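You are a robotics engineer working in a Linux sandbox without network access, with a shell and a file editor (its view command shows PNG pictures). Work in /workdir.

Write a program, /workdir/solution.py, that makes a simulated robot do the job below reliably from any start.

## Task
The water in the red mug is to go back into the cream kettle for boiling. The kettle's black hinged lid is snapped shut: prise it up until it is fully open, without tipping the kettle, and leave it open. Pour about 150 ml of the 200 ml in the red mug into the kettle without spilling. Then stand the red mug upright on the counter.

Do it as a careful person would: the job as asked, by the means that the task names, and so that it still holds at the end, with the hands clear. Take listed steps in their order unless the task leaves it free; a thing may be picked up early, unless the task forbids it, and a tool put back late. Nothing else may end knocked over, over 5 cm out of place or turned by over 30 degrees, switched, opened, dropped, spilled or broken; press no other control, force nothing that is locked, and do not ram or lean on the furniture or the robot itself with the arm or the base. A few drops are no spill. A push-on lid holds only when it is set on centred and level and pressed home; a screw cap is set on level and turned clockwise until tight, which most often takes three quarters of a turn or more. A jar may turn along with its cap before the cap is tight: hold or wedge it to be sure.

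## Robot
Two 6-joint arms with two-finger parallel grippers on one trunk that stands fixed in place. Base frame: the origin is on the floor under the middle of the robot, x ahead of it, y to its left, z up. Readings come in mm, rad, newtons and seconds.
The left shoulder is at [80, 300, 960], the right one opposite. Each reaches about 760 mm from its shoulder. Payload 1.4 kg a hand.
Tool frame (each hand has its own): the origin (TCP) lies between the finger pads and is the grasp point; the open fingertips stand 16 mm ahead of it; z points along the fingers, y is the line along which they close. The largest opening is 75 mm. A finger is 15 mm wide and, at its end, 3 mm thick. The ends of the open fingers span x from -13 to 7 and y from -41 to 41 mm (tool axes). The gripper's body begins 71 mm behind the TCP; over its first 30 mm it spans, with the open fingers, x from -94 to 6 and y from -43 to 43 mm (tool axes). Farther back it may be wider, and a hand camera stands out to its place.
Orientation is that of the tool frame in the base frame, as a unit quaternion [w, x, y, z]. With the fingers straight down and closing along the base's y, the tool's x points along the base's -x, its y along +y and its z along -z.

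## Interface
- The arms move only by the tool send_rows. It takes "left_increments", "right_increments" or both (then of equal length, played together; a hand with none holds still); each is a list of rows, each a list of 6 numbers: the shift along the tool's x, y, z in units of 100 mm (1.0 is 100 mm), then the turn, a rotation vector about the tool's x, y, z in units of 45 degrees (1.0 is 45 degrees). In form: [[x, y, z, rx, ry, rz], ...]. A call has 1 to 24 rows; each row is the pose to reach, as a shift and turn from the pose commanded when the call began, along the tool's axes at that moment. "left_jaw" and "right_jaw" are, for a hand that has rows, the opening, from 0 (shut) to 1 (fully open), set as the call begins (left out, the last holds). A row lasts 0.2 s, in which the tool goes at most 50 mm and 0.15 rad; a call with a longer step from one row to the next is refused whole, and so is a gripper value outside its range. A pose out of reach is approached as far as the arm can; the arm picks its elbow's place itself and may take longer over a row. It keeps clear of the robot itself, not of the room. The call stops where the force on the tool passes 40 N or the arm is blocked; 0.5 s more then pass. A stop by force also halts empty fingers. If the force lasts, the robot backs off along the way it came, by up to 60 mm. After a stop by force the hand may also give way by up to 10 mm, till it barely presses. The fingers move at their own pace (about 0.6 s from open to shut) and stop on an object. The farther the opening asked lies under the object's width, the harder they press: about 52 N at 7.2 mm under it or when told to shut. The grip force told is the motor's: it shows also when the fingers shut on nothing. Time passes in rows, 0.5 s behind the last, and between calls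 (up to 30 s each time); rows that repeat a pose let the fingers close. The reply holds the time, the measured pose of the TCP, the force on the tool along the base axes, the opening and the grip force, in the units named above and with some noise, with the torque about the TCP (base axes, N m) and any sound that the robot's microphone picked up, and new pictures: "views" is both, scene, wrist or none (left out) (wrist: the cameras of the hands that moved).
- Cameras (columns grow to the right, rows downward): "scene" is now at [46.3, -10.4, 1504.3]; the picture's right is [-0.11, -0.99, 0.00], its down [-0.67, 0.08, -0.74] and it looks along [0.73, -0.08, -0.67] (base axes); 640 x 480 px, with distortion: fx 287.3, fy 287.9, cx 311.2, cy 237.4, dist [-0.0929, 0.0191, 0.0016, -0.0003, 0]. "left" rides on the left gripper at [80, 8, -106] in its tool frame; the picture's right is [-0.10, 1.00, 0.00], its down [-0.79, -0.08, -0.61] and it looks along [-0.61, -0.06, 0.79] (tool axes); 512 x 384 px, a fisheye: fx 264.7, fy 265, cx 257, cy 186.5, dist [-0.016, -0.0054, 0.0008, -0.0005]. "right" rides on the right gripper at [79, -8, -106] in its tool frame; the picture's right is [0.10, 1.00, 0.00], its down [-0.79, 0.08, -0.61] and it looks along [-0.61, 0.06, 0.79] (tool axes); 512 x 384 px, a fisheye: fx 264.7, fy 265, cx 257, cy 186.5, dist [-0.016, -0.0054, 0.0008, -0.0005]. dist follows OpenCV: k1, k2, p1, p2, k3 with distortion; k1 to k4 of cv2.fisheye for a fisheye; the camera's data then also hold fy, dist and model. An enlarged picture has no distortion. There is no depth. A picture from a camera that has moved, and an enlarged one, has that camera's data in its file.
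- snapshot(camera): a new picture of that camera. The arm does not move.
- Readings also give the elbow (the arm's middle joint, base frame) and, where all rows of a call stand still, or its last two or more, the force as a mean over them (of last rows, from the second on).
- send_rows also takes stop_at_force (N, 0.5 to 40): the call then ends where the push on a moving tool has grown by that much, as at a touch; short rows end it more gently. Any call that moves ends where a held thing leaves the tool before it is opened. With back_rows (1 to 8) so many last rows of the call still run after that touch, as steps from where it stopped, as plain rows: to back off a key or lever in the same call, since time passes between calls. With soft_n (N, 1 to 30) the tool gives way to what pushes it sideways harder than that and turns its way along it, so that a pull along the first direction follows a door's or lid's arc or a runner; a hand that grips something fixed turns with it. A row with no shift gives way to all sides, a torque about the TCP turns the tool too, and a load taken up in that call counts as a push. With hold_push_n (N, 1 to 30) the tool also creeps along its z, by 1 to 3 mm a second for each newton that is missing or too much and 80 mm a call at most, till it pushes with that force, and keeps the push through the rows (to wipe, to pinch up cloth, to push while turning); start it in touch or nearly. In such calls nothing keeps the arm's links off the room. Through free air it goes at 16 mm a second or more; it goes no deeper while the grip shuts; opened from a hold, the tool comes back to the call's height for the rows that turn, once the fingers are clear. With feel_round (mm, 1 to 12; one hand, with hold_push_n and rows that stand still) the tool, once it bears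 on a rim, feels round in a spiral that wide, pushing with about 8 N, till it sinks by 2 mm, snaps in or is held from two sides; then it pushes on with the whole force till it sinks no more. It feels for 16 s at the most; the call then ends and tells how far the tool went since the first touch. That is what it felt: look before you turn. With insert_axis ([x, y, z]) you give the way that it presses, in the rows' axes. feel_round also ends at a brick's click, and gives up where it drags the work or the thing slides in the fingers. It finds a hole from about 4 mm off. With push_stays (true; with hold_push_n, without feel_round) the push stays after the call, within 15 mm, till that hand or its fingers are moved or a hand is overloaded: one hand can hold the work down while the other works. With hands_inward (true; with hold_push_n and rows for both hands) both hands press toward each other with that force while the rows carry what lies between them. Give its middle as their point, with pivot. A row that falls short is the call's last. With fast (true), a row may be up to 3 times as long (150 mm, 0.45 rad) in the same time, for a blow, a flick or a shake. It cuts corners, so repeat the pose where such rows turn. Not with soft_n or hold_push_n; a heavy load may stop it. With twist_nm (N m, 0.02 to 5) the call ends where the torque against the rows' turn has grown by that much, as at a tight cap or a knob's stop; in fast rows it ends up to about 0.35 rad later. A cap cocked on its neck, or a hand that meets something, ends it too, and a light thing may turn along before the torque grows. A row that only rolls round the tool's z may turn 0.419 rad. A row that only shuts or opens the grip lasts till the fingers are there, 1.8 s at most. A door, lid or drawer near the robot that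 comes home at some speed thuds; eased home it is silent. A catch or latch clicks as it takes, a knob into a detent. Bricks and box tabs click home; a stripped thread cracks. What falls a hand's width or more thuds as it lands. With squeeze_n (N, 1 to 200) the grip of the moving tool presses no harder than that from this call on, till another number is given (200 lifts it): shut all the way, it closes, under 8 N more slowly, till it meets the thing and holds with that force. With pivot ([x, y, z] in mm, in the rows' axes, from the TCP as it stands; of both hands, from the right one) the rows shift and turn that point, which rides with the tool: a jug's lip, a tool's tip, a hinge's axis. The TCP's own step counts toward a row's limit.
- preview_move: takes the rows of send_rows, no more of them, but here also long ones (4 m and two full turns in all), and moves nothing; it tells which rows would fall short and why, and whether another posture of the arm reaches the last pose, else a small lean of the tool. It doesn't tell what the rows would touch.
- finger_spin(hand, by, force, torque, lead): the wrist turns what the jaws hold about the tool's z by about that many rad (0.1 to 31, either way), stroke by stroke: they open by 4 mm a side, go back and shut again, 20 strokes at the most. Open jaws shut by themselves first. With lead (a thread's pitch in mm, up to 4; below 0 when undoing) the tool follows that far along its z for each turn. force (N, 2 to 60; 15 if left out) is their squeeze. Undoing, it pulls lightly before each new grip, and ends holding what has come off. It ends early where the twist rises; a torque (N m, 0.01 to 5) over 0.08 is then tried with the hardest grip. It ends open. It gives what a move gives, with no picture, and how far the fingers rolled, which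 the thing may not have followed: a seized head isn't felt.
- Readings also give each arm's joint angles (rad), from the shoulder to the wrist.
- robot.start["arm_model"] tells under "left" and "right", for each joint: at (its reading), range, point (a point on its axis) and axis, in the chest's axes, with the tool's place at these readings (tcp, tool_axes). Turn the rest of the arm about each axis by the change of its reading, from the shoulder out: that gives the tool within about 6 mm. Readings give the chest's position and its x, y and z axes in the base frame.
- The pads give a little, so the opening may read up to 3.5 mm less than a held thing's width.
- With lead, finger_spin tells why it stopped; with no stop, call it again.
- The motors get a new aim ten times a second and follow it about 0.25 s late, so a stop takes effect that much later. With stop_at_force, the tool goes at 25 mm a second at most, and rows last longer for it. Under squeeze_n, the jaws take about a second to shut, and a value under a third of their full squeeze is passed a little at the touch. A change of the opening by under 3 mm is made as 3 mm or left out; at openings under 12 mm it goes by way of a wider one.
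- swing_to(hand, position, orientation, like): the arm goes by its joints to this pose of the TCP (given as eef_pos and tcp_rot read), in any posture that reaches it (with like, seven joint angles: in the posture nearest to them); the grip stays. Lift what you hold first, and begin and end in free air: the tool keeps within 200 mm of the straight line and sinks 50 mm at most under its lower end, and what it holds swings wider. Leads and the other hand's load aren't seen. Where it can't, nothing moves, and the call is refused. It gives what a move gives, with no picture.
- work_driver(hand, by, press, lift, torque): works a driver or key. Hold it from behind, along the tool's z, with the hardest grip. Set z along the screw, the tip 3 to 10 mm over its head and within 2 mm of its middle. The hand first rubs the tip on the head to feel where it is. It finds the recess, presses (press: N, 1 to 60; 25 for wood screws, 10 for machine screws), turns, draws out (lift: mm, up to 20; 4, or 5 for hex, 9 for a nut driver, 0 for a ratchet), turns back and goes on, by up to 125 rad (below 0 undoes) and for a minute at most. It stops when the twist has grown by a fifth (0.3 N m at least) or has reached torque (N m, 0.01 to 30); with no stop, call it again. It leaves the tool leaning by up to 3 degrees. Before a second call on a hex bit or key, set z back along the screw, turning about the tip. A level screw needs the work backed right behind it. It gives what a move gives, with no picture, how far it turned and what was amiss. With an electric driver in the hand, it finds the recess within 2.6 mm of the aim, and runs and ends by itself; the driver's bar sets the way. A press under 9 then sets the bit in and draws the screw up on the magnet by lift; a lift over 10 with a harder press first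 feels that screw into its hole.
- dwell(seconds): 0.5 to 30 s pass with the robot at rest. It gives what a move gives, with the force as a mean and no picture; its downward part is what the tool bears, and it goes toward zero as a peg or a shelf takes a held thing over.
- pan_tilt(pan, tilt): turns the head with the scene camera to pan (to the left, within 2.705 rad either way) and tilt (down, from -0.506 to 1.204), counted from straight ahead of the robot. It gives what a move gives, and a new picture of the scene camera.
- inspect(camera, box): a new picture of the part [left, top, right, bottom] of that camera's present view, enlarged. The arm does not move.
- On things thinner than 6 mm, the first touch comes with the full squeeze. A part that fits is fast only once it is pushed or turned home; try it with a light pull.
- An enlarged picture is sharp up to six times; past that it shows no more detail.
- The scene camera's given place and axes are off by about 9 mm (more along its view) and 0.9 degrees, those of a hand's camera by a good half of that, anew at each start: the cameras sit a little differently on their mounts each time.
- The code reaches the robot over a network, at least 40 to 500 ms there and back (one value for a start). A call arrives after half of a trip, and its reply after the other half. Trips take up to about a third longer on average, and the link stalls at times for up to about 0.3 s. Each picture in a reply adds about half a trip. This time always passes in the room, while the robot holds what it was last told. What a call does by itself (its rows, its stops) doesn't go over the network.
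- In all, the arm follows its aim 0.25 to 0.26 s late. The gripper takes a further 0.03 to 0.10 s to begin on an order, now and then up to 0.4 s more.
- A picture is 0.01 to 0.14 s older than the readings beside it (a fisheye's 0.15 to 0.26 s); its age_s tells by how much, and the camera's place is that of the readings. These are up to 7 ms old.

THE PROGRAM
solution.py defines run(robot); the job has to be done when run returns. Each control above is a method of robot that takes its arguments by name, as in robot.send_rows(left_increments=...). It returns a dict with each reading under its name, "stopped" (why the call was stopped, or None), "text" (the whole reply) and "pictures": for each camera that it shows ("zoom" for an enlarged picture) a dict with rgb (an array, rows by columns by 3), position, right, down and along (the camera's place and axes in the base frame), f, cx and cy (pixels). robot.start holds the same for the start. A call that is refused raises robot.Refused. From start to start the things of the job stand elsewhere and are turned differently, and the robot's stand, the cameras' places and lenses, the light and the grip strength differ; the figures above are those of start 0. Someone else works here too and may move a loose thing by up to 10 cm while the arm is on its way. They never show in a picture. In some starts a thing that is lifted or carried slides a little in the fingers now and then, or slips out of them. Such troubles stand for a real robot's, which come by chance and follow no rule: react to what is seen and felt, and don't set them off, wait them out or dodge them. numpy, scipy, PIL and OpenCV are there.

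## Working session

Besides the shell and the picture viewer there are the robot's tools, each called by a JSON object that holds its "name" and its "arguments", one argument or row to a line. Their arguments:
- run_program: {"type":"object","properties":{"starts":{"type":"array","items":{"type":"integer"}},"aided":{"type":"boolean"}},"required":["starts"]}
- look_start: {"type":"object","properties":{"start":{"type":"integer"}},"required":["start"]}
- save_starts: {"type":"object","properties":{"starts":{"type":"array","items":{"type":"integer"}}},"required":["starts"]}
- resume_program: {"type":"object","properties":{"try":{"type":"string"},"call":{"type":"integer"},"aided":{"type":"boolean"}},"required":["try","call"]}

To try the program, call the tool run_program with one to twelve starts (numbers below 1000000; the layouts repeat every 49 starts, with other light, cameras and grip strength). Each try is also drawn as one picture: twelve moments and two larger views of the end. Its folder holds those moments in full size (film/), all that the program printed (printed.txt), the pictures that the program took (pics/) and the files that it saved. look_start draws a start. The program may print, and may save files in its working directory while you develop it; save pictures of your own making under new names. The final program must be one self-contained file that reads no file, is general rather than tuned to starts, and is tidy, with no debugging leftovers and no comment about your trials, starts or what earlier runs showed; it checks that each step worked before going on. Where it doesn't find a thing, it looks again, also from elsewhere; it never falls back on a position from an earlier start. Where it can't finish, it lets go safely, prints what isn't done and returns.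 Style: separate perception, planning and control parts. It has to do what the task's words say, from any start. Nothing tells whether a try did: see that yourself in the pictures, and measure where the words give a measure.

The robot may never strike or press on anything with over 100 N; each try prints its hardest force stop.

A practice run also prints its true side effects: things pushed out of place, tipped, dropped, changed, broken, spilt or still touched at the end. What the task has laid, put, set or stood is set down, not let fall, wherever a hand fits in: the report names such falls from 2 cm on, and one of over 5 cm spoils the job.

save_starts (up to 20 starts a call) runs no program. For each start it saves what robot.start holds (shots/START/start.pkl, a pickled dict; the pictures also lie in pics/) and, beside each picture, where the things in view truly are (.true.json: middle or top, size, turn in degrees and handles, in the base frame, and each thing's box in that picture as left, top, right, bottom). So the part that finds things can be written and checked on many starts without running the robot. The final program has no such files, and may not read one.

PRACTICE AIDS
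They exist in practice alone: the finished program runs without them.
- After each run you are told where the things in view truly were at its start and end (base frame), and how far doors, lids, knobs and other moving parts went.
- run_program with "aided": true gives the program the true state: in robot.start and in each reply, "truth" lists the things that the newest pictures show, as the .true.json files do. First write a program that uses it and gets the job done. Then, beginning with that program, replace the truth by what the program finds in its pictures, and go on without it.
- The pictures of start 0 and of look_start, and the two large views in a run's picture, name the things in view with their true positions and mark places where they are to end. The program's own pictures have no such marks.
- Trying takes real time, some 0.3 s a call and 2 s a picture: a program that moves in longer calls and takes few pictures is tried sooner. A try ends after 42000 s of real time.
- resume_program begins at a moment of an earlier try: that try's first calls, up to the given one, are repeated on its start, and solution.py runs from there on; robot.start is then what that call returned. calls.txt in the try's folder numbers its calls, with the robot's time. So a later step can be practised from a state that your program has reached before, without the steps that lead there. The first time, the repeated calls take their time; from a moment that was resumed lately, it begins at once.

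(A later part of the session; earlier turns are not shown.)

```bash
cd /workdir; ls; ls dev src runs | head -150; wc -l src/*.py
```

```text
__pycache__
dev
out
pics
runs
shots
solution.py
src
start0
dev:
base.py
camerr.pkl
e1.py
e2.py
e3.py
e4.py
e5.py
e6.py
e7.py
ed.py
fingers.py
j0.py
j1.py
jm.py
jm2.py
k1.py
layouts.py
lib.py
m1.py
mall.sh
mk.sh
mkres.py
mont.py
mot0.py
old_snap.py
p1.py
p2.py
p3.py
q1.py
q2.py
q3.py
q4.py
r
s1.py
s2.py
s3.py
s4.py
s5.py
s6.py
s7.py
s8.py
shape.py
shape2.py
summ.py
t1.py
t2.py
t3.py
t4.py
t5.py
t6.py
t7.py
v1.py
v2.py
v3.py
v4.py
v5.py
w1.py
w2.py
w3.py
w4.py
w5.py
w6.py
w7.py
w8.py
x_ctl.py
x_dbg.py

runs:
002_start1
005_start5
006_start17
007_start7
008_start0
008_start1
008_start12
008_start13
008_start18
008_start29
008_start3
008_start4
008_start5
008_start6
008_start7
008_start9
009_start17
010_start17
011_start17
012_start12
012_start29
012_start3
012_start41
012_start45
012_start6
013_start1
013_start29
013_start3
013_start41
013_start45
013_start5
013_start6
013_start9
014_start12
014_start17
014_start29
015_start12
015_start29
015_start45
015_start6
016_start12
016_start29
016_start6
017_start12
018_start17
018_start21
018_start22
018_start47
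019_start21
019_start44
019_start45
020_start12
020_start17
020_start36
021_start17

src:
a_geometry.py
b_models.py
c_things.py
d_percept.py
e_plan.py
g_control.py
h_job.py
  163 src/a_geometry.py
  150 src/b_models.py
  192 src/c_things.py
  286 src/d_percept.py
  365 src/e_plan.py
  232 src/g_control.py
  335 src/h_job.py
 1723 total
```

```bash
cd /workdir; cat src/h_job.py
```

```text
# ======================================================================================
# The job
# ======================================================================================

STATED_FILL, PORTION, PORTION_TOLERANCE = 200.0, 150.0, 15.0  # ml
MUG_WEIGHT, WATER_WEIGHT = 3.0, 0.00981  # N, and N per ml
HEAD_WAYS = ((0.0, 0.85), (0.35, 0.75), (-0.35, 0.75), (0.0, 0.6))  # pan and tilt
MOST_STEPS, MOST_TROUBLES = 24, 8


class Taken(NamedTuple):
    """The arm that holds the mug, where it took it, and its posture there."""
    arm: Arm
    place: np.ndarray
    posture: Posture


class Job:
    """Clears the hands, looks, picks the next step from what it sees and does it; until all is done."""

    def __init__(self, robot):
        self.arms = {side: Arm(robot, side) for side in SIDE}
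        self.postures = {side: arm.posture for side, arm in self.arms.items()}
        self.head = Head(robot, self.arms.values())
        self.room = Room()
        self.home, self.kettle_touched, self.mug_touched = None, False, False
        self.water = self.keep = None  # the ml in the mug, and the ml that are to stay in it
        self.tipped_to, self.poured = None, False
        self.taken = self.hold = None  # while a hand holds the mug; the hold is the tool's pose in the mug's frame

    def run(self):
        self.unfold()
        troubles = 0
        for _ in range(MOST_STEPS):
            try:
                self.clear_hands()
                self.survey()
                step = self.next_step()
                if step is None:
                    return
                step()
            except Trouble as trouble:
                print(f"Trouble: {trouble}.")
                self.look_round(HEAD_WAYS[:1])
                troubles += 1
                if troubles == MOST_TROUBLES:
                    break
        self.clear_hands()
        raise Trouble("too many tries")

    def next_step(self):
        postures, room = self.postures, self.room
        if not self.poured or room.lid < Lid.FULLY_OPEN:
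            if not workable(postures, room):
                return partial(self.slide_kettle, required(plan_kettle_turn(postures, room), "the kettle is out of reach"))
            if room.lid < Lid.FULLY_OPEN:
                return partial(self.open_lid, plan_prise(postures, room))
            pours = plan_pours(postures, room)
            eases = {side: ease_of_taking(postures[side], room, room.mug[None])[0] for side in pours}
            side = max(eases, key=eases.get)
            if eases[side] > ENOUGH + 2:
                return partial(self.pour_mug, self.arms[side])
            return partial(self.slide_mug, required(plan_mug_slide(postures, room, pours), "the mug is out of reach"))
        if not self.kettle_at_home():
            return partial(self.slide_kettle, required(plan_kettle_slide(postures, room, self.home), "the kettle's handle is out of reach"))
        return None

    def kettle_at_home(self):
        shift = norm(carry(self.room.kettle, 30 * X) - carry(self.home, 30 * X))
        return shift < 28 and gap(self.room.kettle, self.home)[1] < 15 * DEG

    def undone(self):
        """What is still to do, in words."""
        parts = {"opening the lid": self.room.lid < Lid.FULLY_OPEN, "pouring": not self.poured,
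                 "standing the mug on the counter": self.room.mug is None,
                 "putting the kettle back": self.home is not None and not self.kettle_at_home()}
        return ", ".join(name for name, open_ in parts.items() if open_) or "the last check"

    # Looking and getting there

    def unfold(self):
        """Parks both arms from where they start, in front of the counter."""
        for arm in self.arms.values():
            x, y, z = place_of(arm.tool)
            if z < COUNTER + 50:
                arm.move(pose((min(x - 30, 300), y, z + 20), arm.tool[:3, :3]), 40)
            arm.play(np.linspace(arm.aim, parked_joints(arm.side), 30)[1:], 42)

    def clear_hands(self):
        """Stands the mug if it is held, lets go of everything and parks the arms."""
        if self.taken:
            self.stand_mug()
        for arm in self.arms.values():
            if arm.way_out and arm.width < arm.opening - 3:
                arm.relax()
                arm.set_jaws(arm.opening)
            arm.withdraw()
            if norm(arm.aim - parked_joints(arm.side)) > 0.01:
                arm.travel(self.room, parked_joints(arm.side), arm.opening)

    def look_round(self, ways):
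        """Notes where the head finds the kettle and the standing mug. Gives both finds, or None for each."""
        kettle = mug = None
        for pan, tilt in ways:
            self.head.turn(pan, tilt)
            kettle, mug = kettle or self.head.find_kettle(), mug or (None if self.taken else self.head.find_mug())
            if kettle and mug:
                break
        if kettle:
            if self.home is None:
                self.home = kettle[0]
            elif not self.kettle_touched and gap(kettle[0], self.room.kettle)[0] > 20:  # Someone else has moved it.
                self.home = kettle[0] @ inverse(self.room.kettle) @ self.home
            self.room = self.room._replace(kettle=kettle[0])
        if mug:
            back = mug[0][0, 3] + 70
            self.room = self.room._replace(mug=mug[0], back=max(back, self.room.back) if self.mug_touched else back)
        return kettle, mug

    def survey(self):
        """Takes in how things stand, with the arms out of the way."""
        self.room = self.room._replace(mug=None)
        kettle, mug = self.look_round(HEAD_WAYS)
        self.room, self.kettle_touched = self.room._replace(lid=required(kettle, "no upright kettle is in sight")[1]), False
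        water = required(mug, "no upright red mug is in sight")[1]
        if self.water is None:
            self.water = water if water is not None and abs(water - STATED_FILL) < 35 else STATED_FILL
            self.keep = self.water - PORTION

    def check_unmoved(self, name):
        if self.head.sees_moved(self.model(name), getattr(self.room, name)):
            raise Trouble(f"the {name} has been moved")

    def model(self, name):
        return Kettle(self.room.lid) if name == "kettle" else Mug()

    def sight(self, arm, name, view=None, spread=2.0):
        """Looks at the standing kettle or mug with a hand's camera, if need be again from farther back."""
        model, expected = self.model(name), getattr(self.room, name)
        found = arm.sight(view or arm.view(), model, expected, spread_of(spread, 0, 0.03, 0))
        if found is None and view is None:
            arm.move(backed_off(arm.target, 30, 10))
            arm.posture.loosen(8, 1.5 * DEG)
            found = arm.sight(arm.view(), model, expected, spread_of(6, 0, 0.05, 0))
        self.room = self.room._replace(**{name: required(found, f"the {name} is not where it was")})
        return found

    def approach(self, arm, name, tools, opening):
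        """Brings a hand by some poses in a thing's frame to the last of them, and looks at the thing from each."""
        thing = getattr(self.room, name)
        arm.travel(self.room, arm.posture.joints(thing @ tools[0])[0])
        self.check_unmoved(name)
        arm.posture.loosen(5, 1 * DEG)
        thing = self.sight(arm, name, spread=4.0)
        arm.set_jaws(opening)
        for count, tool in enumerate(tools[1:], 1):
            arm.way_out = list(inverse(tool) @ np.array(tools[count - 1::-1]))
            for _ in range(3):
                arm.settle(thing @ tool)
                thing = self.sight(arm, name)
                if gap(arm.tool, thing @ tool)[0] < 6:
                    break
        if arm.settle(thing @ tools[-1]) > 5:
            raise Trouble(f"the {arm.side} hand does not get to the {name}")
        return thing

    def take(self, arm, name, hold, tools, opening, widths):
        """Takes a thing at a hold, coming by some poses in its frame. Gives its pose."""
        thing = self.approach(arm, name, tools, opening)
        arm.way_out = list(inverse(hold) @ np.array(tools[::-1]))
        arm.move(thing @ hold, 6)
        if arm.settle(thing @ hold, tries=2) > 6:
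            raise Trouble(f"something keeps the {arm.side} hand from the {name}")
        arm.grip(*widths)
        return thing

    # The kettle

    def slide(self, arm, name, goal):
        """Slides what the hand holds over the counter."""
        thing = getattr(self.room, name)
        tools = np.array([between(thing, goal, share) for share in np.linspace(0, 1, 13)[1:]]) @ inverse(thing) @ arm.tool
        arm.follow(tools, 12)
        arm.settle(tools[-1], 4, 2)
        self.room = self.room._replace(**{name: goal})

    def slide_kettle(self, plan):
        arm, hold = self.arms[plan.side], plan.hold
        self.take(arm, "kettle", hold, [backed_off(hold, 80, 0), backed_off(hold, 40, 0)], KETTLE_OPENING, (15, 30))
        self.kettle_touched = True
        self.slide(arm, "kettle", plan.goal)

    def open_lid(self, plan):
        """Puts the blade in at the spout, levers the lid out of its catch, and pushes it up until it falls back."""
        arm = self.arms[plan.side]
        kettle = self.approach(arm, "kettle", [plan.stand_off(), plan.entering(-40), plan.entering(-12)], 0)
        self.kettle_touched, arm.way_out = True, [pose(-80 * Z)]
        arm.follow(kettle @ np.array([plan.entering(length) for length in (5, 15, 25)]), 5)
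        arm.follow(kettle @ np.array([plan.levering(slope * DEG) for slope in range(44, 7, -6)]), 8)
        arm.follow(kettle @ np.array([plan.lifting(lid * DEG) for lid in (8, 15)]), 5)
        if lid_angle(arm.view(), kettle, spread_of(8, 0.06, 0.08), np.arange(0, 31, 6) * DEG) < 10 * DEG:
            arm.follow(kettle @ np.array([plan.levering(slope * DEG) for slope in range(8, 51, 14)] + [plan.entering(-12)]), 8)
            raise Trouble("the lid stays shut")
        self.room = self.room._replace(lid=Lid.FULLY_OPEN)
        arm.follow(kettle @ np.array([plan.lifting(lid * DEG) for lid in (30, 45, 60, 70, 78, 86)]), 10)
        arm.set_jaws(0)

    # The mug

    def slide_mug(self, plan):
        arm, hold = self.arms[plan.side], plan.hold
        self.take(arm, "mug", hold, [backed_off(hold, 50, 45), backed_off(hold, 0, 35)], RIM_OPENING, (1.5, 14))
        self.mug_touched = True
        self.slide(arm, "mug", plan.goal)

    def pour_mug(self, arm):
        """Takes the mug by its handle, and pours until the water in it is seen to be low enough."""
        self.take_mug(arm)
        for _ in range(3):
            if self.tipped_to is None:
                self.pour(arm, tilt_leaving(self.keep))
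            left = self.show_water(arm)
            if left is None or left < self.keep + PORTION_TOLERANCE:
                self.poured = True
                return
            self.water = left
            self.pour(arm, self.tipped_to + tilt_leaving(self.keep) - tilt_leaving(left))

    def take_mug(self, arm):
        tools = [backed_off(HANDLE_HOLD), backed_off(HANDLE_HOLD, 45, 5), backed_off(HANDLE_HOLD, 10, 0)]
        self.take(arm, "mug", HANDLE_HOLD, tools, HANDLE_OPENING, (9, 18))
        self.mug_touched, place = True, self.sight(arm, "mug", arm.view())
        self.taken, self.hold = Taken(arm, place, deepcopy(arm.posture)), inverse(place) @ arm.tool
        self.room, arm.load_middle = self.room._replace(mug=None), carry(inverse(self.hold), 45 * Z)
        arm.bear(weight_with(self.water))
        arm.move(pose(70 * Z) @ arm.target, 10)
        arm.posture.loosen(8, 2 * DEG)
        self.check_hold(arm, arm.view())

    def check_hold(self, arm, view):
        """Sees how the mug lies in the hand now, and that this is still good to pour with."""
        self.hold = required(arm.holding(view, self.hold), "the mug is not seen in the hand")
        shift, turn = gap(self.hold, HANDLE_HOLD)
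        if shift > 18 or turn > 25 * DEG:
            raise Trouble("the mug has slid in the fingers")

    def carry_mug(self, arm, goal, hold):
        arm.follow(route_upright(arm.posture, self.room, hold, arm.target @ inverse(hold), goal) @ hold, 22)

    def pouring_tools(self, plan, tilts):
        return self.room.kettle @ np.array([plan.mug(tilt) for tilt in tilts]) @ self.hold

    def pour(self, arm, last):
        """Tilts the mug over the kettle until the water nearly runs, looking at both on the way; tips it; and rights it."""
        self.check_unmoved("kettle")
        plan = required(plan_pour(arm.posture, self.room, self.hold), "the mug cannot be poured as it lies in the hand")
        self.carry_mug(arm, self.room.kettle @ plan.mug(0.0), self.hold)
        self.check_unmoved("kettle")
        arm.posture.loosen(8, 2 * DEG)
        tilt = 0.0
        try:
            for stop in (0.0, 25 * DEG, min(38 * DEG, tilt_leaving(self.water) - 8 * DEG)):
                if stop > tilt:
                    way, tilt = np.linspace(tilt, stop, 5)[1:], stop
                    arm.follow(self.pouring_tools(plan, way), 15)
                view = arm.view()
                self.check_hold(arm, view)
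                self.sight(arm, "kettle", view)
                left = arm.settle(self.pouring_tools(plan, [stop])[0], 3)
            if left > 8:
                raise Trouble("the mug does not get over the kettle's mouth")
            self.tip(arm, plan, tilt, last)
        finally:
            arm.follow(self.pouring_tools(plan, np.linspace(tilt, 0, 6)), 18)

    def tip(self, arm, plan, first, last):
        """Tips the mug to a last tilt, lets the water run and tips it back. Briskly: a trickle would cling to its wall."""
        tilts = first + (last - first) * np.array([0.11, 0.25, 0.42, 0.58, 0.72, 0.83, 0.92, 0.97] + [1] * 5)
        aims, margins = arm.posture.joints(self.pouring_tools(plan, tilts))
        if margins.min() < 1:
            raise Trouble("the arm cannot tip the mug far enough")
        waters = np.minimum(self.water, volume_at(np.r_[first, tilts[:-1]]))
        self.tipped_to, self.water = last, waters[-1]
        arm.send(aims, weights=weight_with(waters))
        arm.send(np.r_[aims[-3:], aims[[5, 3, 2, 1, 0, 0, 0]]])

    def show_water(self, arm):
        """The ml that the head sees in the held mug, or None."""
        mug = plan_showing(arm.posture, self.room, self.hold, self.head.wide.eye)
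        if mug is None:
            return None
        self.carry_mug(arm, mug, self.hold)
        self.note_hold(arm)
        return self.head.read_water(arm.tool @ inverse(self.hold))

    def note_hold(self, arm):
        """Tells whether the mug is seen in the hand, and notes how it lies there."""
        hold = arm.holding(arm.view(), self.hold)
        if hold is not None:
            self.hold = hold
        return hold is not None

    def stand_mug(self):
        """Stands the mug where it was taken, with the posture that the arm had there."""
        arm, place, posture = self.taken
        if arm.width > 6:
            arm.posture.state, arm.posture.spread = posture.state, posture.spread.copy()
            arm.weight = weight_with(self.water)
            self.carry_mug(arm, pose(55 * Z) @ place, standing_hold(self.hold))
            slack = 15 if self.note_hold(arm) else 45
            if abs(arm.set_down(place @ standing_hold(self.hold))) > slack:
                raise Trouble("the mug does not come to rest on the counter")
        arm.weight, self.taken, self.hold = 0.0, None, None
        self.room = self.room._replace(mug=place)


def weight_with(water):
    return MUG_WEIGHT + WATER_WEIGHT * water


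def required(found, trouble):
    if found is None:
        raise Trouble(trouble)
    return found


def run(robot):
    job = Job(robot)
    try:
        job.run()
        print(f"Done: the lid is open, about {PORTION:.0f} ml are in the kettle and the mug stands on the counter.")
    except (Trouble, robot.Refused) as trouble:
        print(f"Giving up: {trouble}. Not done: {job.undone()}.")
```

```bash
cd /workdir; cat src/e_plan.py
```

```text
# ======================================================================================
# Planning
# ======================================================================================

ENOUGH, PLENTY = 6.0, 14.0  # ease: degrees from a joint's limit, or mm from an obstacle


def grid(*values):
    """Every combination of some values, as one array for each."""
    return [column.ravel() for column in np.meshgrid(*values, indexing="ij")]


def parked_joints(side):
    """An arm out to its side, where it hides nothing from the head."""
    return np.array([0.9 * SIDE[side], -0.1, 1.75, 1.3, 0, 0])


def finger_balls(opening):
    """Balls (x, y, z, radius) that fill the fingers, in the tool frame."""
    one = np.array([(0, 2, 12, 5), (-20, 4, -8, 6), (0, 7, -25, 7), (-38, 7, -24, 7), (-4, 12, -45, 12), (-56, 12, -46, 12)])
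    one = one + (0, opening / 2, 0, 0)
    return np.r_[one, one * (1, -1, 1, 1)]


def body_balls(opening):
    """Balls that fill the gripper's body, its motor and its camera."""
    reach = max(45.0, opening / 2 + 31) - 15
    plate = [(x, y, -78, 19) for x in (-10, -44, -79) for y in (-reach, 0, reach)]
    rest = [(-44, 0, -115, 32), (-44, 0, -145, 32), (-80, 0, -108, 17),
            (5, 0, -122, 13), (30, 0, -121, 14), (55, 0, -120, 16), (88, 0, -118, 24)]
    return np.array(plate + rest, float)


def hand_balls(opening):
    return np.r_[body_balls(opening), finger_balls(opening)]


def mug_balls(mug):
    """Balls that fill a mug at a pose."""
    middles = [26 * heading(angle) + z * Z for angle in np.arange(0, 360, 40) * DEG for z in (12, 48, 84)]
    return np.insert(carry(mug, middles), 3, 15, axis=1)


def arm_balls(side, q):
    """Middles and radii of balls that fill the arm's links."""
    shoulder, elbow, knuckle, wrist = np.moveaxis(forward(side, q)[1], -2, 0)
    back = unit(np.cross(wrist - knuckle, heading(q[..., 0] + np.pi / 2)))
    middles = [wrist, wrist + 55 * back, knuckle, knuckle + 45 * back]
    middles += [elbow + share * (knuckle - elbow) for share in (0, 0.2, 0.4, 0.6, 0.8)]
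    middles += [shoulder + share * (elbow - shoulder) for share in (0.45, 0.7)]
    return np.stack(middles, -2), np.array([38, 44, 44, 38, 58, 52, 45, 42, 42, 48, 50], float)


class Room(NamedTuple):
    """What an arm has to keep clear of. Beyond `back` the counter holds other crockery."""
    kettle: np.ndarray = None
    lid: float = 0.0
    mug: np.ndarray = None
    back: float = 800.0

    def distance(self, points, side):
        other = "right" if side == "left" else "left"
        parked, joints = forward(other, parked_joints(other))
        parts = [box_distance(points, (280, -900, 0), (1200, 900, COUNTER)),
                 box_distance(points, (self.back, -900, 0), (1200, 900, COUNTER + 100)),
                 box_distance(points, (600, -900, 0), (1200, -400, 1220)),  # the appliances
                 box_distance(points, (-200, -70, 0), (50, 70, 1700)),  # the mast of the head
                 polyline_distance(points, np.r_[joints[:3], [place_of(parked)]]) - 80,
                 900 - points[..., 0]]
        if self.kettle is not None:
            parts.append(Kettle(self.lid).distance(carry(inverse(self.kettle), points)))
        if self.mug is not None:
            parts.append(Mug().distance(carry(inverse(self.mug), points)))
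        return np.minimum.reduce(parts)

    def clearance(self, side, q, tools, balls):
        middles, radii = arm_balls(side, q)
        points = np.concatenate([carry(tools, balls[:, :3]), middles], -2)
        return (self.distance(points, side) - np.r_[balls[:, 3], radii]).min(-1)


def ease(posture, stages):
    """How easily an arm takes the poses of some stages, for each of many candidates.

    A stage is the tool's poses, the room then, the balls that fill the hand, and the clearance to keep in hand.
    """
    solved = [posture.joints(tools) for tools, *_ in stages]
    least = np.minimum(np.min([margin for _, margin in solved], axis=0), PLENTY)
    for (before, _), (after, _) in zip(solved, solved[1:]):
        least[np.abs(after - before).max(-1) > 80 * DEG] = -np.inf
    for (q, _), (tools, room, balls, keep) in zip(solved, stages):
        left = least > 0
        if left.any():
            least[left] = np.minimum(least[left], room.clearance(posture.side, q[left], tools[left], balls) - keep)
    return least


def find_route(start, end, spread, judge):
    """A short way between two points in any coordinates, along which judge(points) stays large."""
    random, shares = np.random.default_rng(0), np.linspace(0, 1, 9)[1:, None]
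    best = np.linspace(start, end, 4)
    for shrink in (1.0, 1.0, 0.6, 0.6, 0.3):
        corners = np.repeat(best[None], 40, axis=0)
        corners[1:, 1:3] += shrink * spread * (random.normal(size=(39, 1, len(start))) + 0.7 * random.normal(size=(39, 2, len(start))))
        ways = (corners[:, :-1, None] + shares * np.diff(corners, axis=1)[:, :, None]).reshape(40, -1, len(start))
        steps = norm(np.diff(ways, axis=1, prepend=corners[:, :1]) / spread)
        margins = judge(ways)
        chosen = np.argmin((steps * (1 + (np.maximum(60 - margins, 0) / 15) ** 2 + 5 * np.maximum(10 - margins, 0))).sum(1))
        best = corners[chosen]
    if margins[chosen].min() < min(5, judge(best[[0, 3]]).min() - 3):
        raise Trouble("no free way for the arm")
    return best


def route_empty(posture, room, start, end, opening):
    """Joint angles close together on a free way for an empty hand."""
    def judge(q):
        limits = np.minimum(q - COMMAND_LOW, COMMAND_HIGH - q).min(-1) / DEG
        return np.minimum(room.clearance(posture.side, q, posture.tool(q), hand_balls(opening)), 30 + 6 * limits)

    return resample(find_route(start, end, np.array([0.2, 0.25, 0.25, 0.35, 0.35, 0.35]), judge), 0.03)[1:]


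def route_upright(posture, room, hold, start, end):
    """Poses close together on a free way for the upright mug, which the tool holds at the pose `hold` in it."""
    balls = np.r_[hand_balls(14), mug_balls(inverse(hold))]

    def judge(way):
        tools = upright(way[..., :3], way[..., 3] / 200) @ hold
        q, margin = posture.joints(tools)
        return np.minimum(room.clearance(posture.side, q, tools, balls), 4 * margin)

    ends = [np.r_[place_of(mug), 200 * (np.pi + wrap(yaw_of(mug) - np.pi))] for mug in (start, end)]
    way = resample(find_route(*ends, np.array([50.0, 50, 50, 50]), judge), 10)[1:]
    return upright(way[:, :3], way[:, 3] / 200)


class Prise(NamedTuple):
    """The shut fingers as a blade that goes in at the spout and levers the lid up. Poses are in the kettle's frame."""
    side: str
    skew: float
    face: int

    def blade(self, x, z, slope, length):
        """The blade that slopes down over the point (x, z) and reaches `length` beyond it."""
        skew, face = np.asarray(self.skew)[..., None], np.asarray(self.face)[..., None]
        up, ahead = np.sin(slope) * X + np.cos(slope) * Z, np.cos(slope) * X - np.sin(slope) * Z
        tip = x * X + z * Z + length * ahead + (length - 14) * np.tan(0.8 * (skew + 20 * DEG * face)) * Y
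        return tool_pose(tip, np.cos(skew) * ahead + np.sin(skew) * Y, face * up) @ pose((1, 0, -18))

    def entering(self, length):
        return self.blade(-55.5, 196, 50 * DEG, length)

    def stand_off(self):
        return self.entering(-15) @ pose(-85 * Z)

    def levering(self, slope):
        return self.blade(-55.5, 201 - slope / DEG / 10, slope, 26)

    def lifting(self, lid):
        x, _, z = carry(Lid(lid).pose, (-22, 0, 187))
        return self.blade(x - 25, z + 3, 8 * DEG, 26)

    def askew(self):
        """How far the blade, whose one edge slants, points off the kettle's middle plane."""
        return np.abs(self.skew + 20 * DEG * self.face)


def plan_prise(postures, room):
    """The best way to prise the lid, or None."""
    options = []
    for side, posture in postures.items():
        ways, balls = Prise(side, *grid(np.arange(-50, 51, 5) * DEG, (1, -1))), body_balls(0)
        stages = [(ways.stand_off(), 0), (ways.entering(25), 0), (ways.levering(8 * DEG), 5 * DEG),
                  (ways.lifting(45 * DEG), 50 * DEG), (ways.lifting(Lid.FULLY_OPEN), Lid.FULLY_OPEN)]
        eases = ease(posture, [(room.kettle @ tools, room._replace(lid=lid), balls, 0) for tools, lid in stages])
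        options += [(3 * min(e, 10) - askew / DEG, Prise(side, skew, face))
                    for e, askew, skew, face in zip(eases, ways.askew(), ways.skew, ways.face) if e > ENOUGH and askew < 31 * DEG]
    return best_of(options)


def best_of(options):
    """Of pairs of a worth and a plan, the plan of most worth; None if there is none."""
    return max(options, key=lambda option: option[0])[1] if options else None


def volume_at(tilt):
    """The ml that the mug can hold at a tilt."""
    across = np.linspace(-Mug.BORE, Mug.BORE, 281)
    depths = np.maximum(Mug.HEIGHT - Mug.FLOOR - np.multiply.outer(np.tan(tilt), Mug.BORE - across), 0)
    return depths @ (2 * np.sqrt(Mug.BORE ** 2 - across ** 2)) * (across[1] - across[0]) / 1000


def tilt_leaving(volume):
    tilts = np.arange(0, 89, 0.25) * DEG
    return np.interp(-volume, -volume_at(tilts), tilts)


def pinch(place, toward, pitch):
    """The tool at a place, with its fingers pointing to a bearing and pitched down, and closing level."""
    pitch = np.asarray(pitch)[..., None]
    return tool_pose(place, np.cos(pitch) * heading(toward) - np.sin(pitch) * Z, heading(toward + np.pi / 2))


HANDLE_HOLD = pinch((61, 0, 56), np.pi, 31 * DEG)  # the tool in the mug's frame
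HANDLE_OPENING = 48.0


def backed_off(tool, back=90, up=25):
    return pose(up * Z) @ tool @ pose(-back * Z)


class Pour(NamedTuple):
    """The mug tilts toward the bearing `toward` in the kettle's frame, with its handle at `handle` from that way.

    Its lip keeps `shy` from the middle of the mouth, away from the lid, and `lift` over the lowest way.
    """
    toward: float
    handle: float
    shy: float
    lift: float

    def mug(self, tilt):
        """The mug's pose in the kettle's frame. The lip goes well in, since a thin stream runs back under the mug."""
        ahead = np.interp(tilt / DEG, [0, 25, 38, 50], [-130, -60, -12, 4])
        height = np.interp(tilt / DEG, [0, 25, 38, 50, 60, 75], [56, 72, 84, 70, 53, 32]) + self.lift
        lip = np.multiply.outer(Kettle.HEIGHT + height, Z) - np.multiply.outer(self.shy, X) + ahead * heading(self.toward)
        return upright(lip, self.toward) @ pose(axes=rotation(tilt * Y)) @ upright((-38, 0, -Mug.HEIGHT), self.handle)


def plan_pour(posture, room, hold=HANDLE_HOLD):
    """The best way for an arm to pour into the open kettle, or None."""
    handles = np.array([60, 75, 90, 105, 120]) * DEG
    ways = Pour(*grid(np.arange(0, 360, 10) * DEG, np.r_[handles, -handles], (10.0, 16, 22), (0.0, 12, 24)))
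    room, balls = room._replace(lid=Lid.FULLY_OPEN, mug=None), np.r_[hand_balls(14), mug_balls(inverse(hold))]
    eases = ease(posture, [(room.kettle @ ways.mug(tilt * DEG) @ hold, room, balls, 3) for tilt in (0, 25, 38, 50, 60, 74)])
    worth = eases - ways.lift / 5 - ways.shy / 3 - 6 * np.abs(np.cos(ways.handle))
    return best_of([(worth[k], Pour(*(column[k] for column in ways))) for k in np.flatnonzero(eases > ENOUGH)])


def ease_of_taking(posture, room, mugs):
    """How easily an arm takes mugs at some poses by the handle and lifts them."""
    tools, room, balls = mugs @ HANDLE_HOLD, room._replace(mug=None), hand_balls(HANDLE_OPENING)
    return ease(posture, [(backed_off(tools), room, balls, 16), (tools, room, balls, 0), (pose(70 * Z) @ tools, room, balls, 16)])


def plan_showing(posture, room, hold, eye):
    """A pose of the held mug at which the head sees deep into it past the hand, or None."""
    x, y, z, turn = grid((360, 400, 440), (-200, -120, -40, 40), (975, 1030), np.arange(45, 316, 15) * DEG)
    places = np.c_[x, y, z]
    mugs = upright(places, bearing(places - eye) + turn)
    eases = ease(posture, [(mugs @ hold, room, np.r_[hand_balls(14), mug_balls(inverse(hold))], 30)])
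    depth = 2 * Mug.BORE * (eye[2] - z - Mug.HEIGHT) / norm((places - eye)[:, :2])
    worth = eases + np.minimum(depth, 95) - 0.02 * norm(places - place_of(room.kettle))
    return best_of([(worth[k], mugs[k]) for k in np.flatnonzero((eases > ENOUGH) & (np.cos(turn) > -0.6))])


def standing_hold(hold):
    """The tool's pose in a standing mug's frame that lies nearest to a hold and keeps the camera off the counter."""
    for _ in range(30):
        if carry(hold, body_balls(0)[-1, :3])[2] > 30:
            break
        hold = hold @ pose(axes=rotation(DEG * Y))
    return hold


class Slide(NamedTuple):
    """An arm takes a thing with the tool at the pose `hold` in its frame, and slides it over the counter to `goal`."""
    side: str
    hold: np.ndarray
    goal: np.ndarray


RIM_OPENING, KETTLE_OPENING = 26.0, 60.0


def between(start, goal, share):
    """The upright pose a share of the way from one to another."""
    return upright(place_of(start) + share * (place_of(goal) - place_of(start)),
                   yaw_of(start) + share * wrap(yaw_of(goal) - yaw_of(start)))


def rim_hold(around, toward, pitch):
    """The tool in the mug's frame with its wall between the fingertips, which stay over the water."""
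    depth, ahead = (np.interp(pitch / DEG, [33, 45, 60, 75], values)[:, None] for values in ([18, 22, 24, 24], [10, 6, -2, -10]))
    corner = (Mug.RADIUS + Mug.BORE) / 2 * heading(around) + ahead * heading(toward) + (Mug.HEIGHT - depth) * Z
    return pinch(corner, toward, pitch) @ pose((-7, 0, -16))


def plan_mug_slide(postures, room, pourers):
    """A slide of the mug by its rim that leaves its handle in, or nearer to, the reach of an arm that can pour."""
    x, y, _ = place_of(room.mug)
    inner = np.clip(place_of(room.kettle)[0] - 10 - x, -130, 30)
    steps = np.unique(np.round(np.array(grid((0, inner / 2, inner), (-80, -40, 0, 40, 80))).T, -1), axis=0)
    step, turn = grid(range(len(steps)), np.arange(-180, 180, 10) * DEG)
    goals = upright(np.insert((x, y) + steps[step], 2, COUNTER, axis=1), yaw_of(room.mug) + turn)
    apart = Kettle(room.lid).distance(carry(inverse(room.kettle), place_of(goals) + 50 * Z))
    good = np.max([ease_of_taking(postures[side], room, goals) for side in pourers], axis=0) >= PLENTY
    good &= np.roll(good.reshape(-1, 36), 1, 1).ravel() & np.roll(good.reshape(-1, 36), -1, 1).ravel() & (apart > 100)
    if not good.any():
        return None
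    rest = (np.abs(wrap(turn[:, None] - turn[good])) / DEG + norm(steps[step][:, None] - steps[step][good])).min(1)
    cost = 25 * (rest > 0) + 0.3 * rest + 0.05 * np.abs(turn) / DEG + 0.05 * norm(steps[step]) + 0.01 * steps[step, 0]
    chosen = np.flatnonzero((rest < rest[(turn == 0) & ~steps[step].any(1)].min()) & (np.abs(turn) < 135 * DEG) & (apart > 90) | good)

    around, way, pitch = grid(np.arange(30, 331, 15) * DEG, (1, -1), np.array([33, 45, 60, 75]) * DEG)
    holds = rim_hold(around, around + way * np.pi / 2, pitch)
    bare, balls, options = room._replace(mug=None), body_balls(RIM_OPENING), []
    for side, posture in postures.items():
        tools = room.mug @ holds
        first = ease(posture, [(backed_off(tools, 50, 45), room, balls, 16), (tools, room, balls, 0)])
        hold, goal = grid(np.flatnonzero(first > ENOUGH), chosen)
        if len(hold):
            tools = [between(room.mug, goals[goal], share) @ holds[hold] for share in (0, 0.33, 0.67, 1)]
            eases = np.minimum(first[hold], ease(posture, [(t, bare, balls, 12) for t in tools + [pose(60 * Z) @ tools[-1]]]))
            worth = eases - cost[goal] + 10 * np.minimum(pitch[hold], 50 * DEG)
            options += [(worth[k], Slide(side, holds[hold[k]], goals[goal[k]])) for k in np.flatnonzero(eases > ENOUGH)]
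    return best_of(options)


def plan_kettle_slide(postures, room, goal, shares=(1.0, 0.7, 0.4)):
    """A slide of the kettle by its handle to a pose, or a share of the way there; None if there is none."""
    aside, pitch = grid(np.arange(-90, 91, 15) * DEG, np.array([15, 30, 45]) * DEG)
    holds, balls = pinch((124, 0, 120), np.pi + aside, pitch) @ pose(3 * Z), hand_balls(KETTLE_OPENING)
    for share in shares:
        kettles, options = [between(room.kettle, goal, part) for part in np.linspace(0, share, 5)], []
        gaps = [Kettle(0.0).distance(carry(inverse(kettle), mug_balls(room.mug)[:, :3])).min() for kettle in kettles]
        if min(gaps) < min(45, gaps[0] - 3):
            continue
        stages = [(kettle @ holds, room._replace(kettle=kettle), balls, 0) for kettle in kettles]
        first, last = ((backed_off(tools, 80, 0), *rest) for tools, *rest in (stages[0], stages[-1]))
        for side, posture in postures.items():
            eases = ease(posture, [first] + stages + [last])
            worth = eases - 3 * np.abs(aside) - 5 * np.abs(pitch - 25 * DEG)
            options += [(worth[k], Slide(side, holds[k], kettles[-1])) for k in np.flatnonzero(eases > ENOUGH)]
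        if options:
            return best_of(options)
    return None


def plan_pours(postures, room):
    """For each arm that can pour into the kettle where it stands, how."""
    pours = {side: plan_pour(posture, room) for side, posture in postures.items()}
    return {side: pour for side, pour in pours.items() if pour}


def workable(postures, room):
    """Whether the lid, unless it is open, can be prised and the mug be poured where the kettle stands."""
    return bool((room.lid == Lid.FULLY_OPEN or plan_prise(postures, room)) and plan_pours(postures, room))


def plan_kettle_turn(postures, room):
    """A slide toward the nearest pose at which the kettle is workable, even if it falls short a little; or None."""
    turns, pulls = grid(np.arange(-130, 131, 10) * DEG, (0, 25))
    for shares in ((1.0,), (0.7, 0.4)):
        for k in np.argsort(np.abs(turns) / DEG + 0.7 * pulls):
            places = [upright(place_of(room.kettle) - pull * X, yaw_of(room.kettle) + turn)
                      for pull, turn in ((pulls[k], turns[k]), (0.5 * pulls[k], turns[k] - np.sign(turns[k]) * 8 * DEG))]
            if all(workable(postures, room._replace(kettle=kettle)) for kettle in places):
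                slide = plan_kettle_slide(postures, room._replace(lid=Lid.FULLY_OPEN), places[0], shares)
                if slide:
                    return slide
    return None
```

```bash
cd /workdir; cat src/g_control.py
```

```text
# ======================================================================================
# Control
# ======================================================================================

class Arm:
    """One arm with its gripper and camera. Its poses are true ones, as far as they are known."""
    STIFFNESS = np.array([80.0, 80.0, 80.0, 10.0, 10.0, 10.0]) * 1000  # N mm / rad

    def __init__(self, robot, side):
        self.robot, self.side, self.posture = robot, side, Posture(side)
        self.mount = None
        self.weight, self.load_middle = 0.0, np.zeros(3)  # the load, and its middle in the tool frame
        self.trim = np.zeros(6)
        self.opening = FULL_OPENING  # what the jaws open to when they let go
        self.way_out = []  # poses in the tool frame that lead away from what the hand is at
        self.take_readings(robot.start)
        self.command = self.aim = self.q

    def take_readings(self, reply):
        w, x, y, z = reply[self.side + "_tcp_rot"]
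        self.read = pose(reply[self.side + "_eef_pos"], Rotation.from_quat([x, y, z, w]).as_matrix())
        self.q = solve_joints(self.side, self.read)[0]
        self.width = reply[self.side + "_width"]

    @property
    def tool(self):
        return self.posture.tool(self.q)

    @property
    def target(self):
        return self.posture.tool(self.aim)

    def lead(self, q, weights):
        """How far the soft joints have to be commanded beyond the angles that they are to take."""
        nudged = forward(self.side, q[:, None] + 1e-4 * np.r_[np.zeros((1, 6)), np.eye(6)])[0]
        heights = carry(nudged, self.load_middle)[..., 2]
        return self.trim + np.reshape(weights, (-1, 1)) * (heights[:, 1:] - heights[:, :1]) / 1e-4 / self.STIFFNESS

    def send(self, aims, opening=None, weights=None, **options):
        """Plays joint angles, one set a row; with `weights` the load changes from row to row."""
        aims, weights = np.atleast_2d(aims), [self.weight] if weights is None else weights
        commands, self.weight = np.clip(aims + self.lead(aims, weights), COMMAND_LOW, COMMAND_HIGH), weights[-1]
        if opening is not None:
            options[self.side + "_jaw"] = opening / FULL_OPENING
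        before = self.tool
        while True:
            tools = forward(self.side, np.r_[[self.command], commands])[0]
            shifts, turns = gap(tools[:-1], tools[1:])
            long = np.flatnonzero((shifts > 48) | (turns > 0.145))
            if not len(long):
                break
            commands = np.insert(commands, long, (np.r_[[self.command], commands][long] + commands[long]) / 2, axis=0)
        for part in np.array_split(commands, (len(commands) + 23) // 24):
            steps = inverse(forward(self.side, self.command)[0]) @ forward(self.side, part)[0]
            rows = np.c_[place_of(steps) / 100, rotation_vector(steps) / (45 * DEG)]
            reply = self.robot.send_rows(**{self.side + "_increments": rows.tolist()}, **options)
            self.take_readings(reply)
            self.command = part[-1]
            if reply["stopped"]:
                self.command = self.aim = self.q
                self.trim = np.zeros(6)
                raise Trouble(f"the {self.side} arm was stopped: {reply['stopped']}")
        self.aim = aims[-1]
        way = sum(part / length for part, length in zip(gap(before, self.tool), (100, 0.5)))
        self.posture.loosen(3 * np.sqrt(way), 0.5 * DEG * np.sqrt(way))
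        return reply

    def play(self, path, pace, **options):
        """Goes along a dense path of joint angles at `pace` mm a row, starting and ending softly."""
        path = np.r_[[self.aim], path]
        tools = forward(self.side, path)[0]
        shifts, turns = gap(tools[:-1], tools[1:])
        run = np.r_[0, np.cumsum(np.maximum(shifts, 320 * turns) + 1e-6)]
        count = int(run[-1] / pace) + 2
        speeds = np.minimum(np.minimum(np.arange(count) + 1, count - np.arange(count)), 2)
        at = np.cumsum(speeds) / speeds.sum() * run[-1]
        return self.send(np.stack([np.interp(at, run, column) for column in path.T], -1), **options)

    def follow(self, tools, pace=20, **options):
        """Goes straight from pose to pose."""
        return self.play(self.posture.joints(straight_path(np.r_[[self.target], tools]))[0], pace, **options)

    def move(self, tool, pace=20, **options):
        return self.follow([tool], pace, **options)

    def travel(self, room, q, opening=FULL_OPENING):
        """Takes the empty hand round what is in the room to some joint angles."""
        self.trim, self.opening = np.zeros(6), opening
        self.play(route_empty(self.posture, room, self.aim, np.clip(q, COMMAND_LOW, COMMAND_HIGH), opening), 40, opening=opening)

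    def settle(self, tool, within=1.5, tries=4):
        """Goes to a pose close by, and makes up for what the joints stay behind. Gives the distance left."""
        self.move(tool, 10)
        for _ in range(tries):
            shift, turn = gap(self.tool, tool)
            if shift < within and turn < within * 0.5 * DEG:
                break
            self.trim = np.clip(self.trim + 0.8 * (self.aim - self.q), -TRIM_LIMIT, TRIM_LIMIT)
            self.send(self.aim)
        return gap(self.tool, tool)[0]

    def bear(self, weight):
        """Takes up or gives away a load bit by bit."""
        self.send([self.aim] * 6, weights=np.linspace(self.weight, weight, 7)[1:])

    def set_down(self, tool):
        """Lowers the load to a pose and presses it lightly until it sinks no more. Gives the height left."""
        self.settle(pose(25 * Z) @ tool, 3)
        self.move(tool, 5)
        self.trim = np.zeros(6)
        self.bear(0.0)
        for depth in (8, 16, 24, 32):
            before = self.tool[2, 3]
            self.move(pose(-depth * Z) @ tool, 5)
            if before - 3 < self.tool[2, 3] < tool[2, 3] + 4:
                break
        return self.tool[2, 3] - tool[2, 3]

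    def relax(self):
        """Stops pushing on what the hand holds or touches."""
        self.trim = np.zeros(6)
        self.play([self.q], 10)

    def set_jaws(self, opening):
        self.opening = opening
        self.send([self.aim] * 6, opening)

    def grip(self, least, most):
        self.send([self.aim] * 6, 0)
        if not least < self.width < most:
            raise Trouble(f"the {self.side} hand shut to {self.width:.0f} mm")

    def withdraw(self):
        way, self.way_out = self.way_out, []
        if way:
            self.follow(self.target @ np.array(way), 15)

    def view(self):
        """A picture of the hand's camera, whose place on the hand is checked against the fingers in it."""
        picture = self.send([self.aim] * 2, views="wrist")["pictures"][self.side]
        if self.mount is None or (self.mount.score < 0.9 and self.width > 40):
            mount = fit(View(picture, inverse(self.read)), Fingers(self.width), np.eye(4), spread_of(5, 0.01, 0.01),
                        (10, 6, 4, 2.5, 1.5, 1))
            if self.mount is None or mount.score > self.mount.score:
                self.mount = mount
        tool, width = self.tool, self.width

        def blocked(eye, points):
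            return hidden(carry(inverse(tool), eye), carry(inverse(tool), points), lambda p: gripper_distance(p, width), 400, 3)

        return View(picture, tool @ inverse(self.mount.pose) @ inverse(self.read), blocked)

    def sight(self, view, model, expected, spread, least=0.45):
        """Finds a standing thing in the hand's view, and learns from it where the hand truly is.

        Gives the thing's pose, or None if it is not seen near the expected one.
        """
        middle = carry(expected, model.MIDDLE)
        spread = spread + self.posture.spread_at(self.q, middle)
        sighting = search(view, model, expected, spread, np.clip(3 * np.sqrt(np.diag(spread)[:3].max()), 12, 60))
        if sighting.score < least:
            return None
        relative = inverse(self.tool) @ sighting.pose
        self.posture.learn(self.q, model, expected, spread, sighting)
        found = self.tool @ relative
        return upright(carry(found, model.MIDDLE) - model.MIDDLE, yaw_of(found))

    def holding(self, view, hold):
        """The tool's pose in the frame of the mug that it holds at about `hold`; None if the mug is not seen there."""
        if self.width < 6:
            return None
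        sighting = find_held(view, self.tool @ inverse(hold), carry(self.tool, PADS))
        return inverse(sighting.pose) @ self.tool if sighting.score > 0.5 else None


class Head:
    """The head's camera."""

    def __init__(self, robot, arms):
        self.robot, self.arms, self.wide = robot, arms, None

    def turn(self, pan, tilt=0.85):
        self.wide = View(self.robot.pan_tilt(pan=pan, tilt=tilt)["pictures"]["scene"])

    def blocked(self, eye, points):
        behind = np.zeros(len(points), bool)
        for arm in self.arms:
            (middles, radii), hand = arm_balls(arm.side, arm.q), hand_balls(arm.width)
            middles, radii = np.r_[middles, carry(arm.tool, hand[:, :3])], np.r_[radii, hand[:, 3]]
            behind |= (segment_distance(middles, eye, points[:, None]) < radii + 12).any(1)
        return behind

    def zoom(self, point, half):
        reply = self.robot.inspect(camera="scene", box=self.wide.box_round(point, half))
        return View(reply["pictures"]["zoom"], blocked=self.blocked)

    def find_kettle(self):
        """The kettle's pose and the angle of its lid, or None."""
        for place in spot_kettle(self.wide):
            view = self.zoom(place + 160 * Z, 200)
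            sighting, lid = max(((find_standing(view, Kettle(lid), place), lid) for lid in (0.0, Lid.FULLY_OPEN)),
                                key=lambda found: found[0].support() + 8 * found[1])
            if sighting.score > 0.55:
                if lid > 0:
                    lid = lid_angle(view, sighting.pose, spread_of(5, 0.01, 0.03), lid - np.array([0, 12, 24, 40]) * DEG)
                return stand_on_counter(Kettle, sighting.pose), lid
        return None

    def find_mug(self):
        """The red mug's pose and the ml in it (None if the water does not show), or None."""
        for place in spot_mug(self.wide):
            view = self.zoom(place + 50 * Z, 90)
            sighting = find_standing(view, Mug(), place)
            if sighting.score > 0.6:
                return stand_on_counter(Mug, sighting.pose), water_volume(view, sighting.pose)
        return None

    def sees_moved(self, model, at):
        """Whether a thing has left its pose, as far as the arms let the head see it."""
        view = self.zoom(carry(at, model.MIDDLE), 200)
        sighting = fit(view, model, at, spread_of(8, 1 * DEG, 0.05, 12))
        return sighting.points > 60 and sighting.score < 0.35

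    def read_water(self, mug):
        """The ml in a mug that a hand holds at about this pose, or None."""
        line = carry(mug, Mug.MIDDLE) - self.wide.eye
        self.turn(float(bearing(line)), float(np.arctan2(-line[2], norm(line[:2]))))
        view = self.zoom(carry(mug, Mug.MIDDLE), 100)
        sighting = search(view, Mug(), mug, spread_of(25, 0.07, 0.1), 50)
        return water_volume(view, sighting.pose) if sighting.score > 0.5 else None
```

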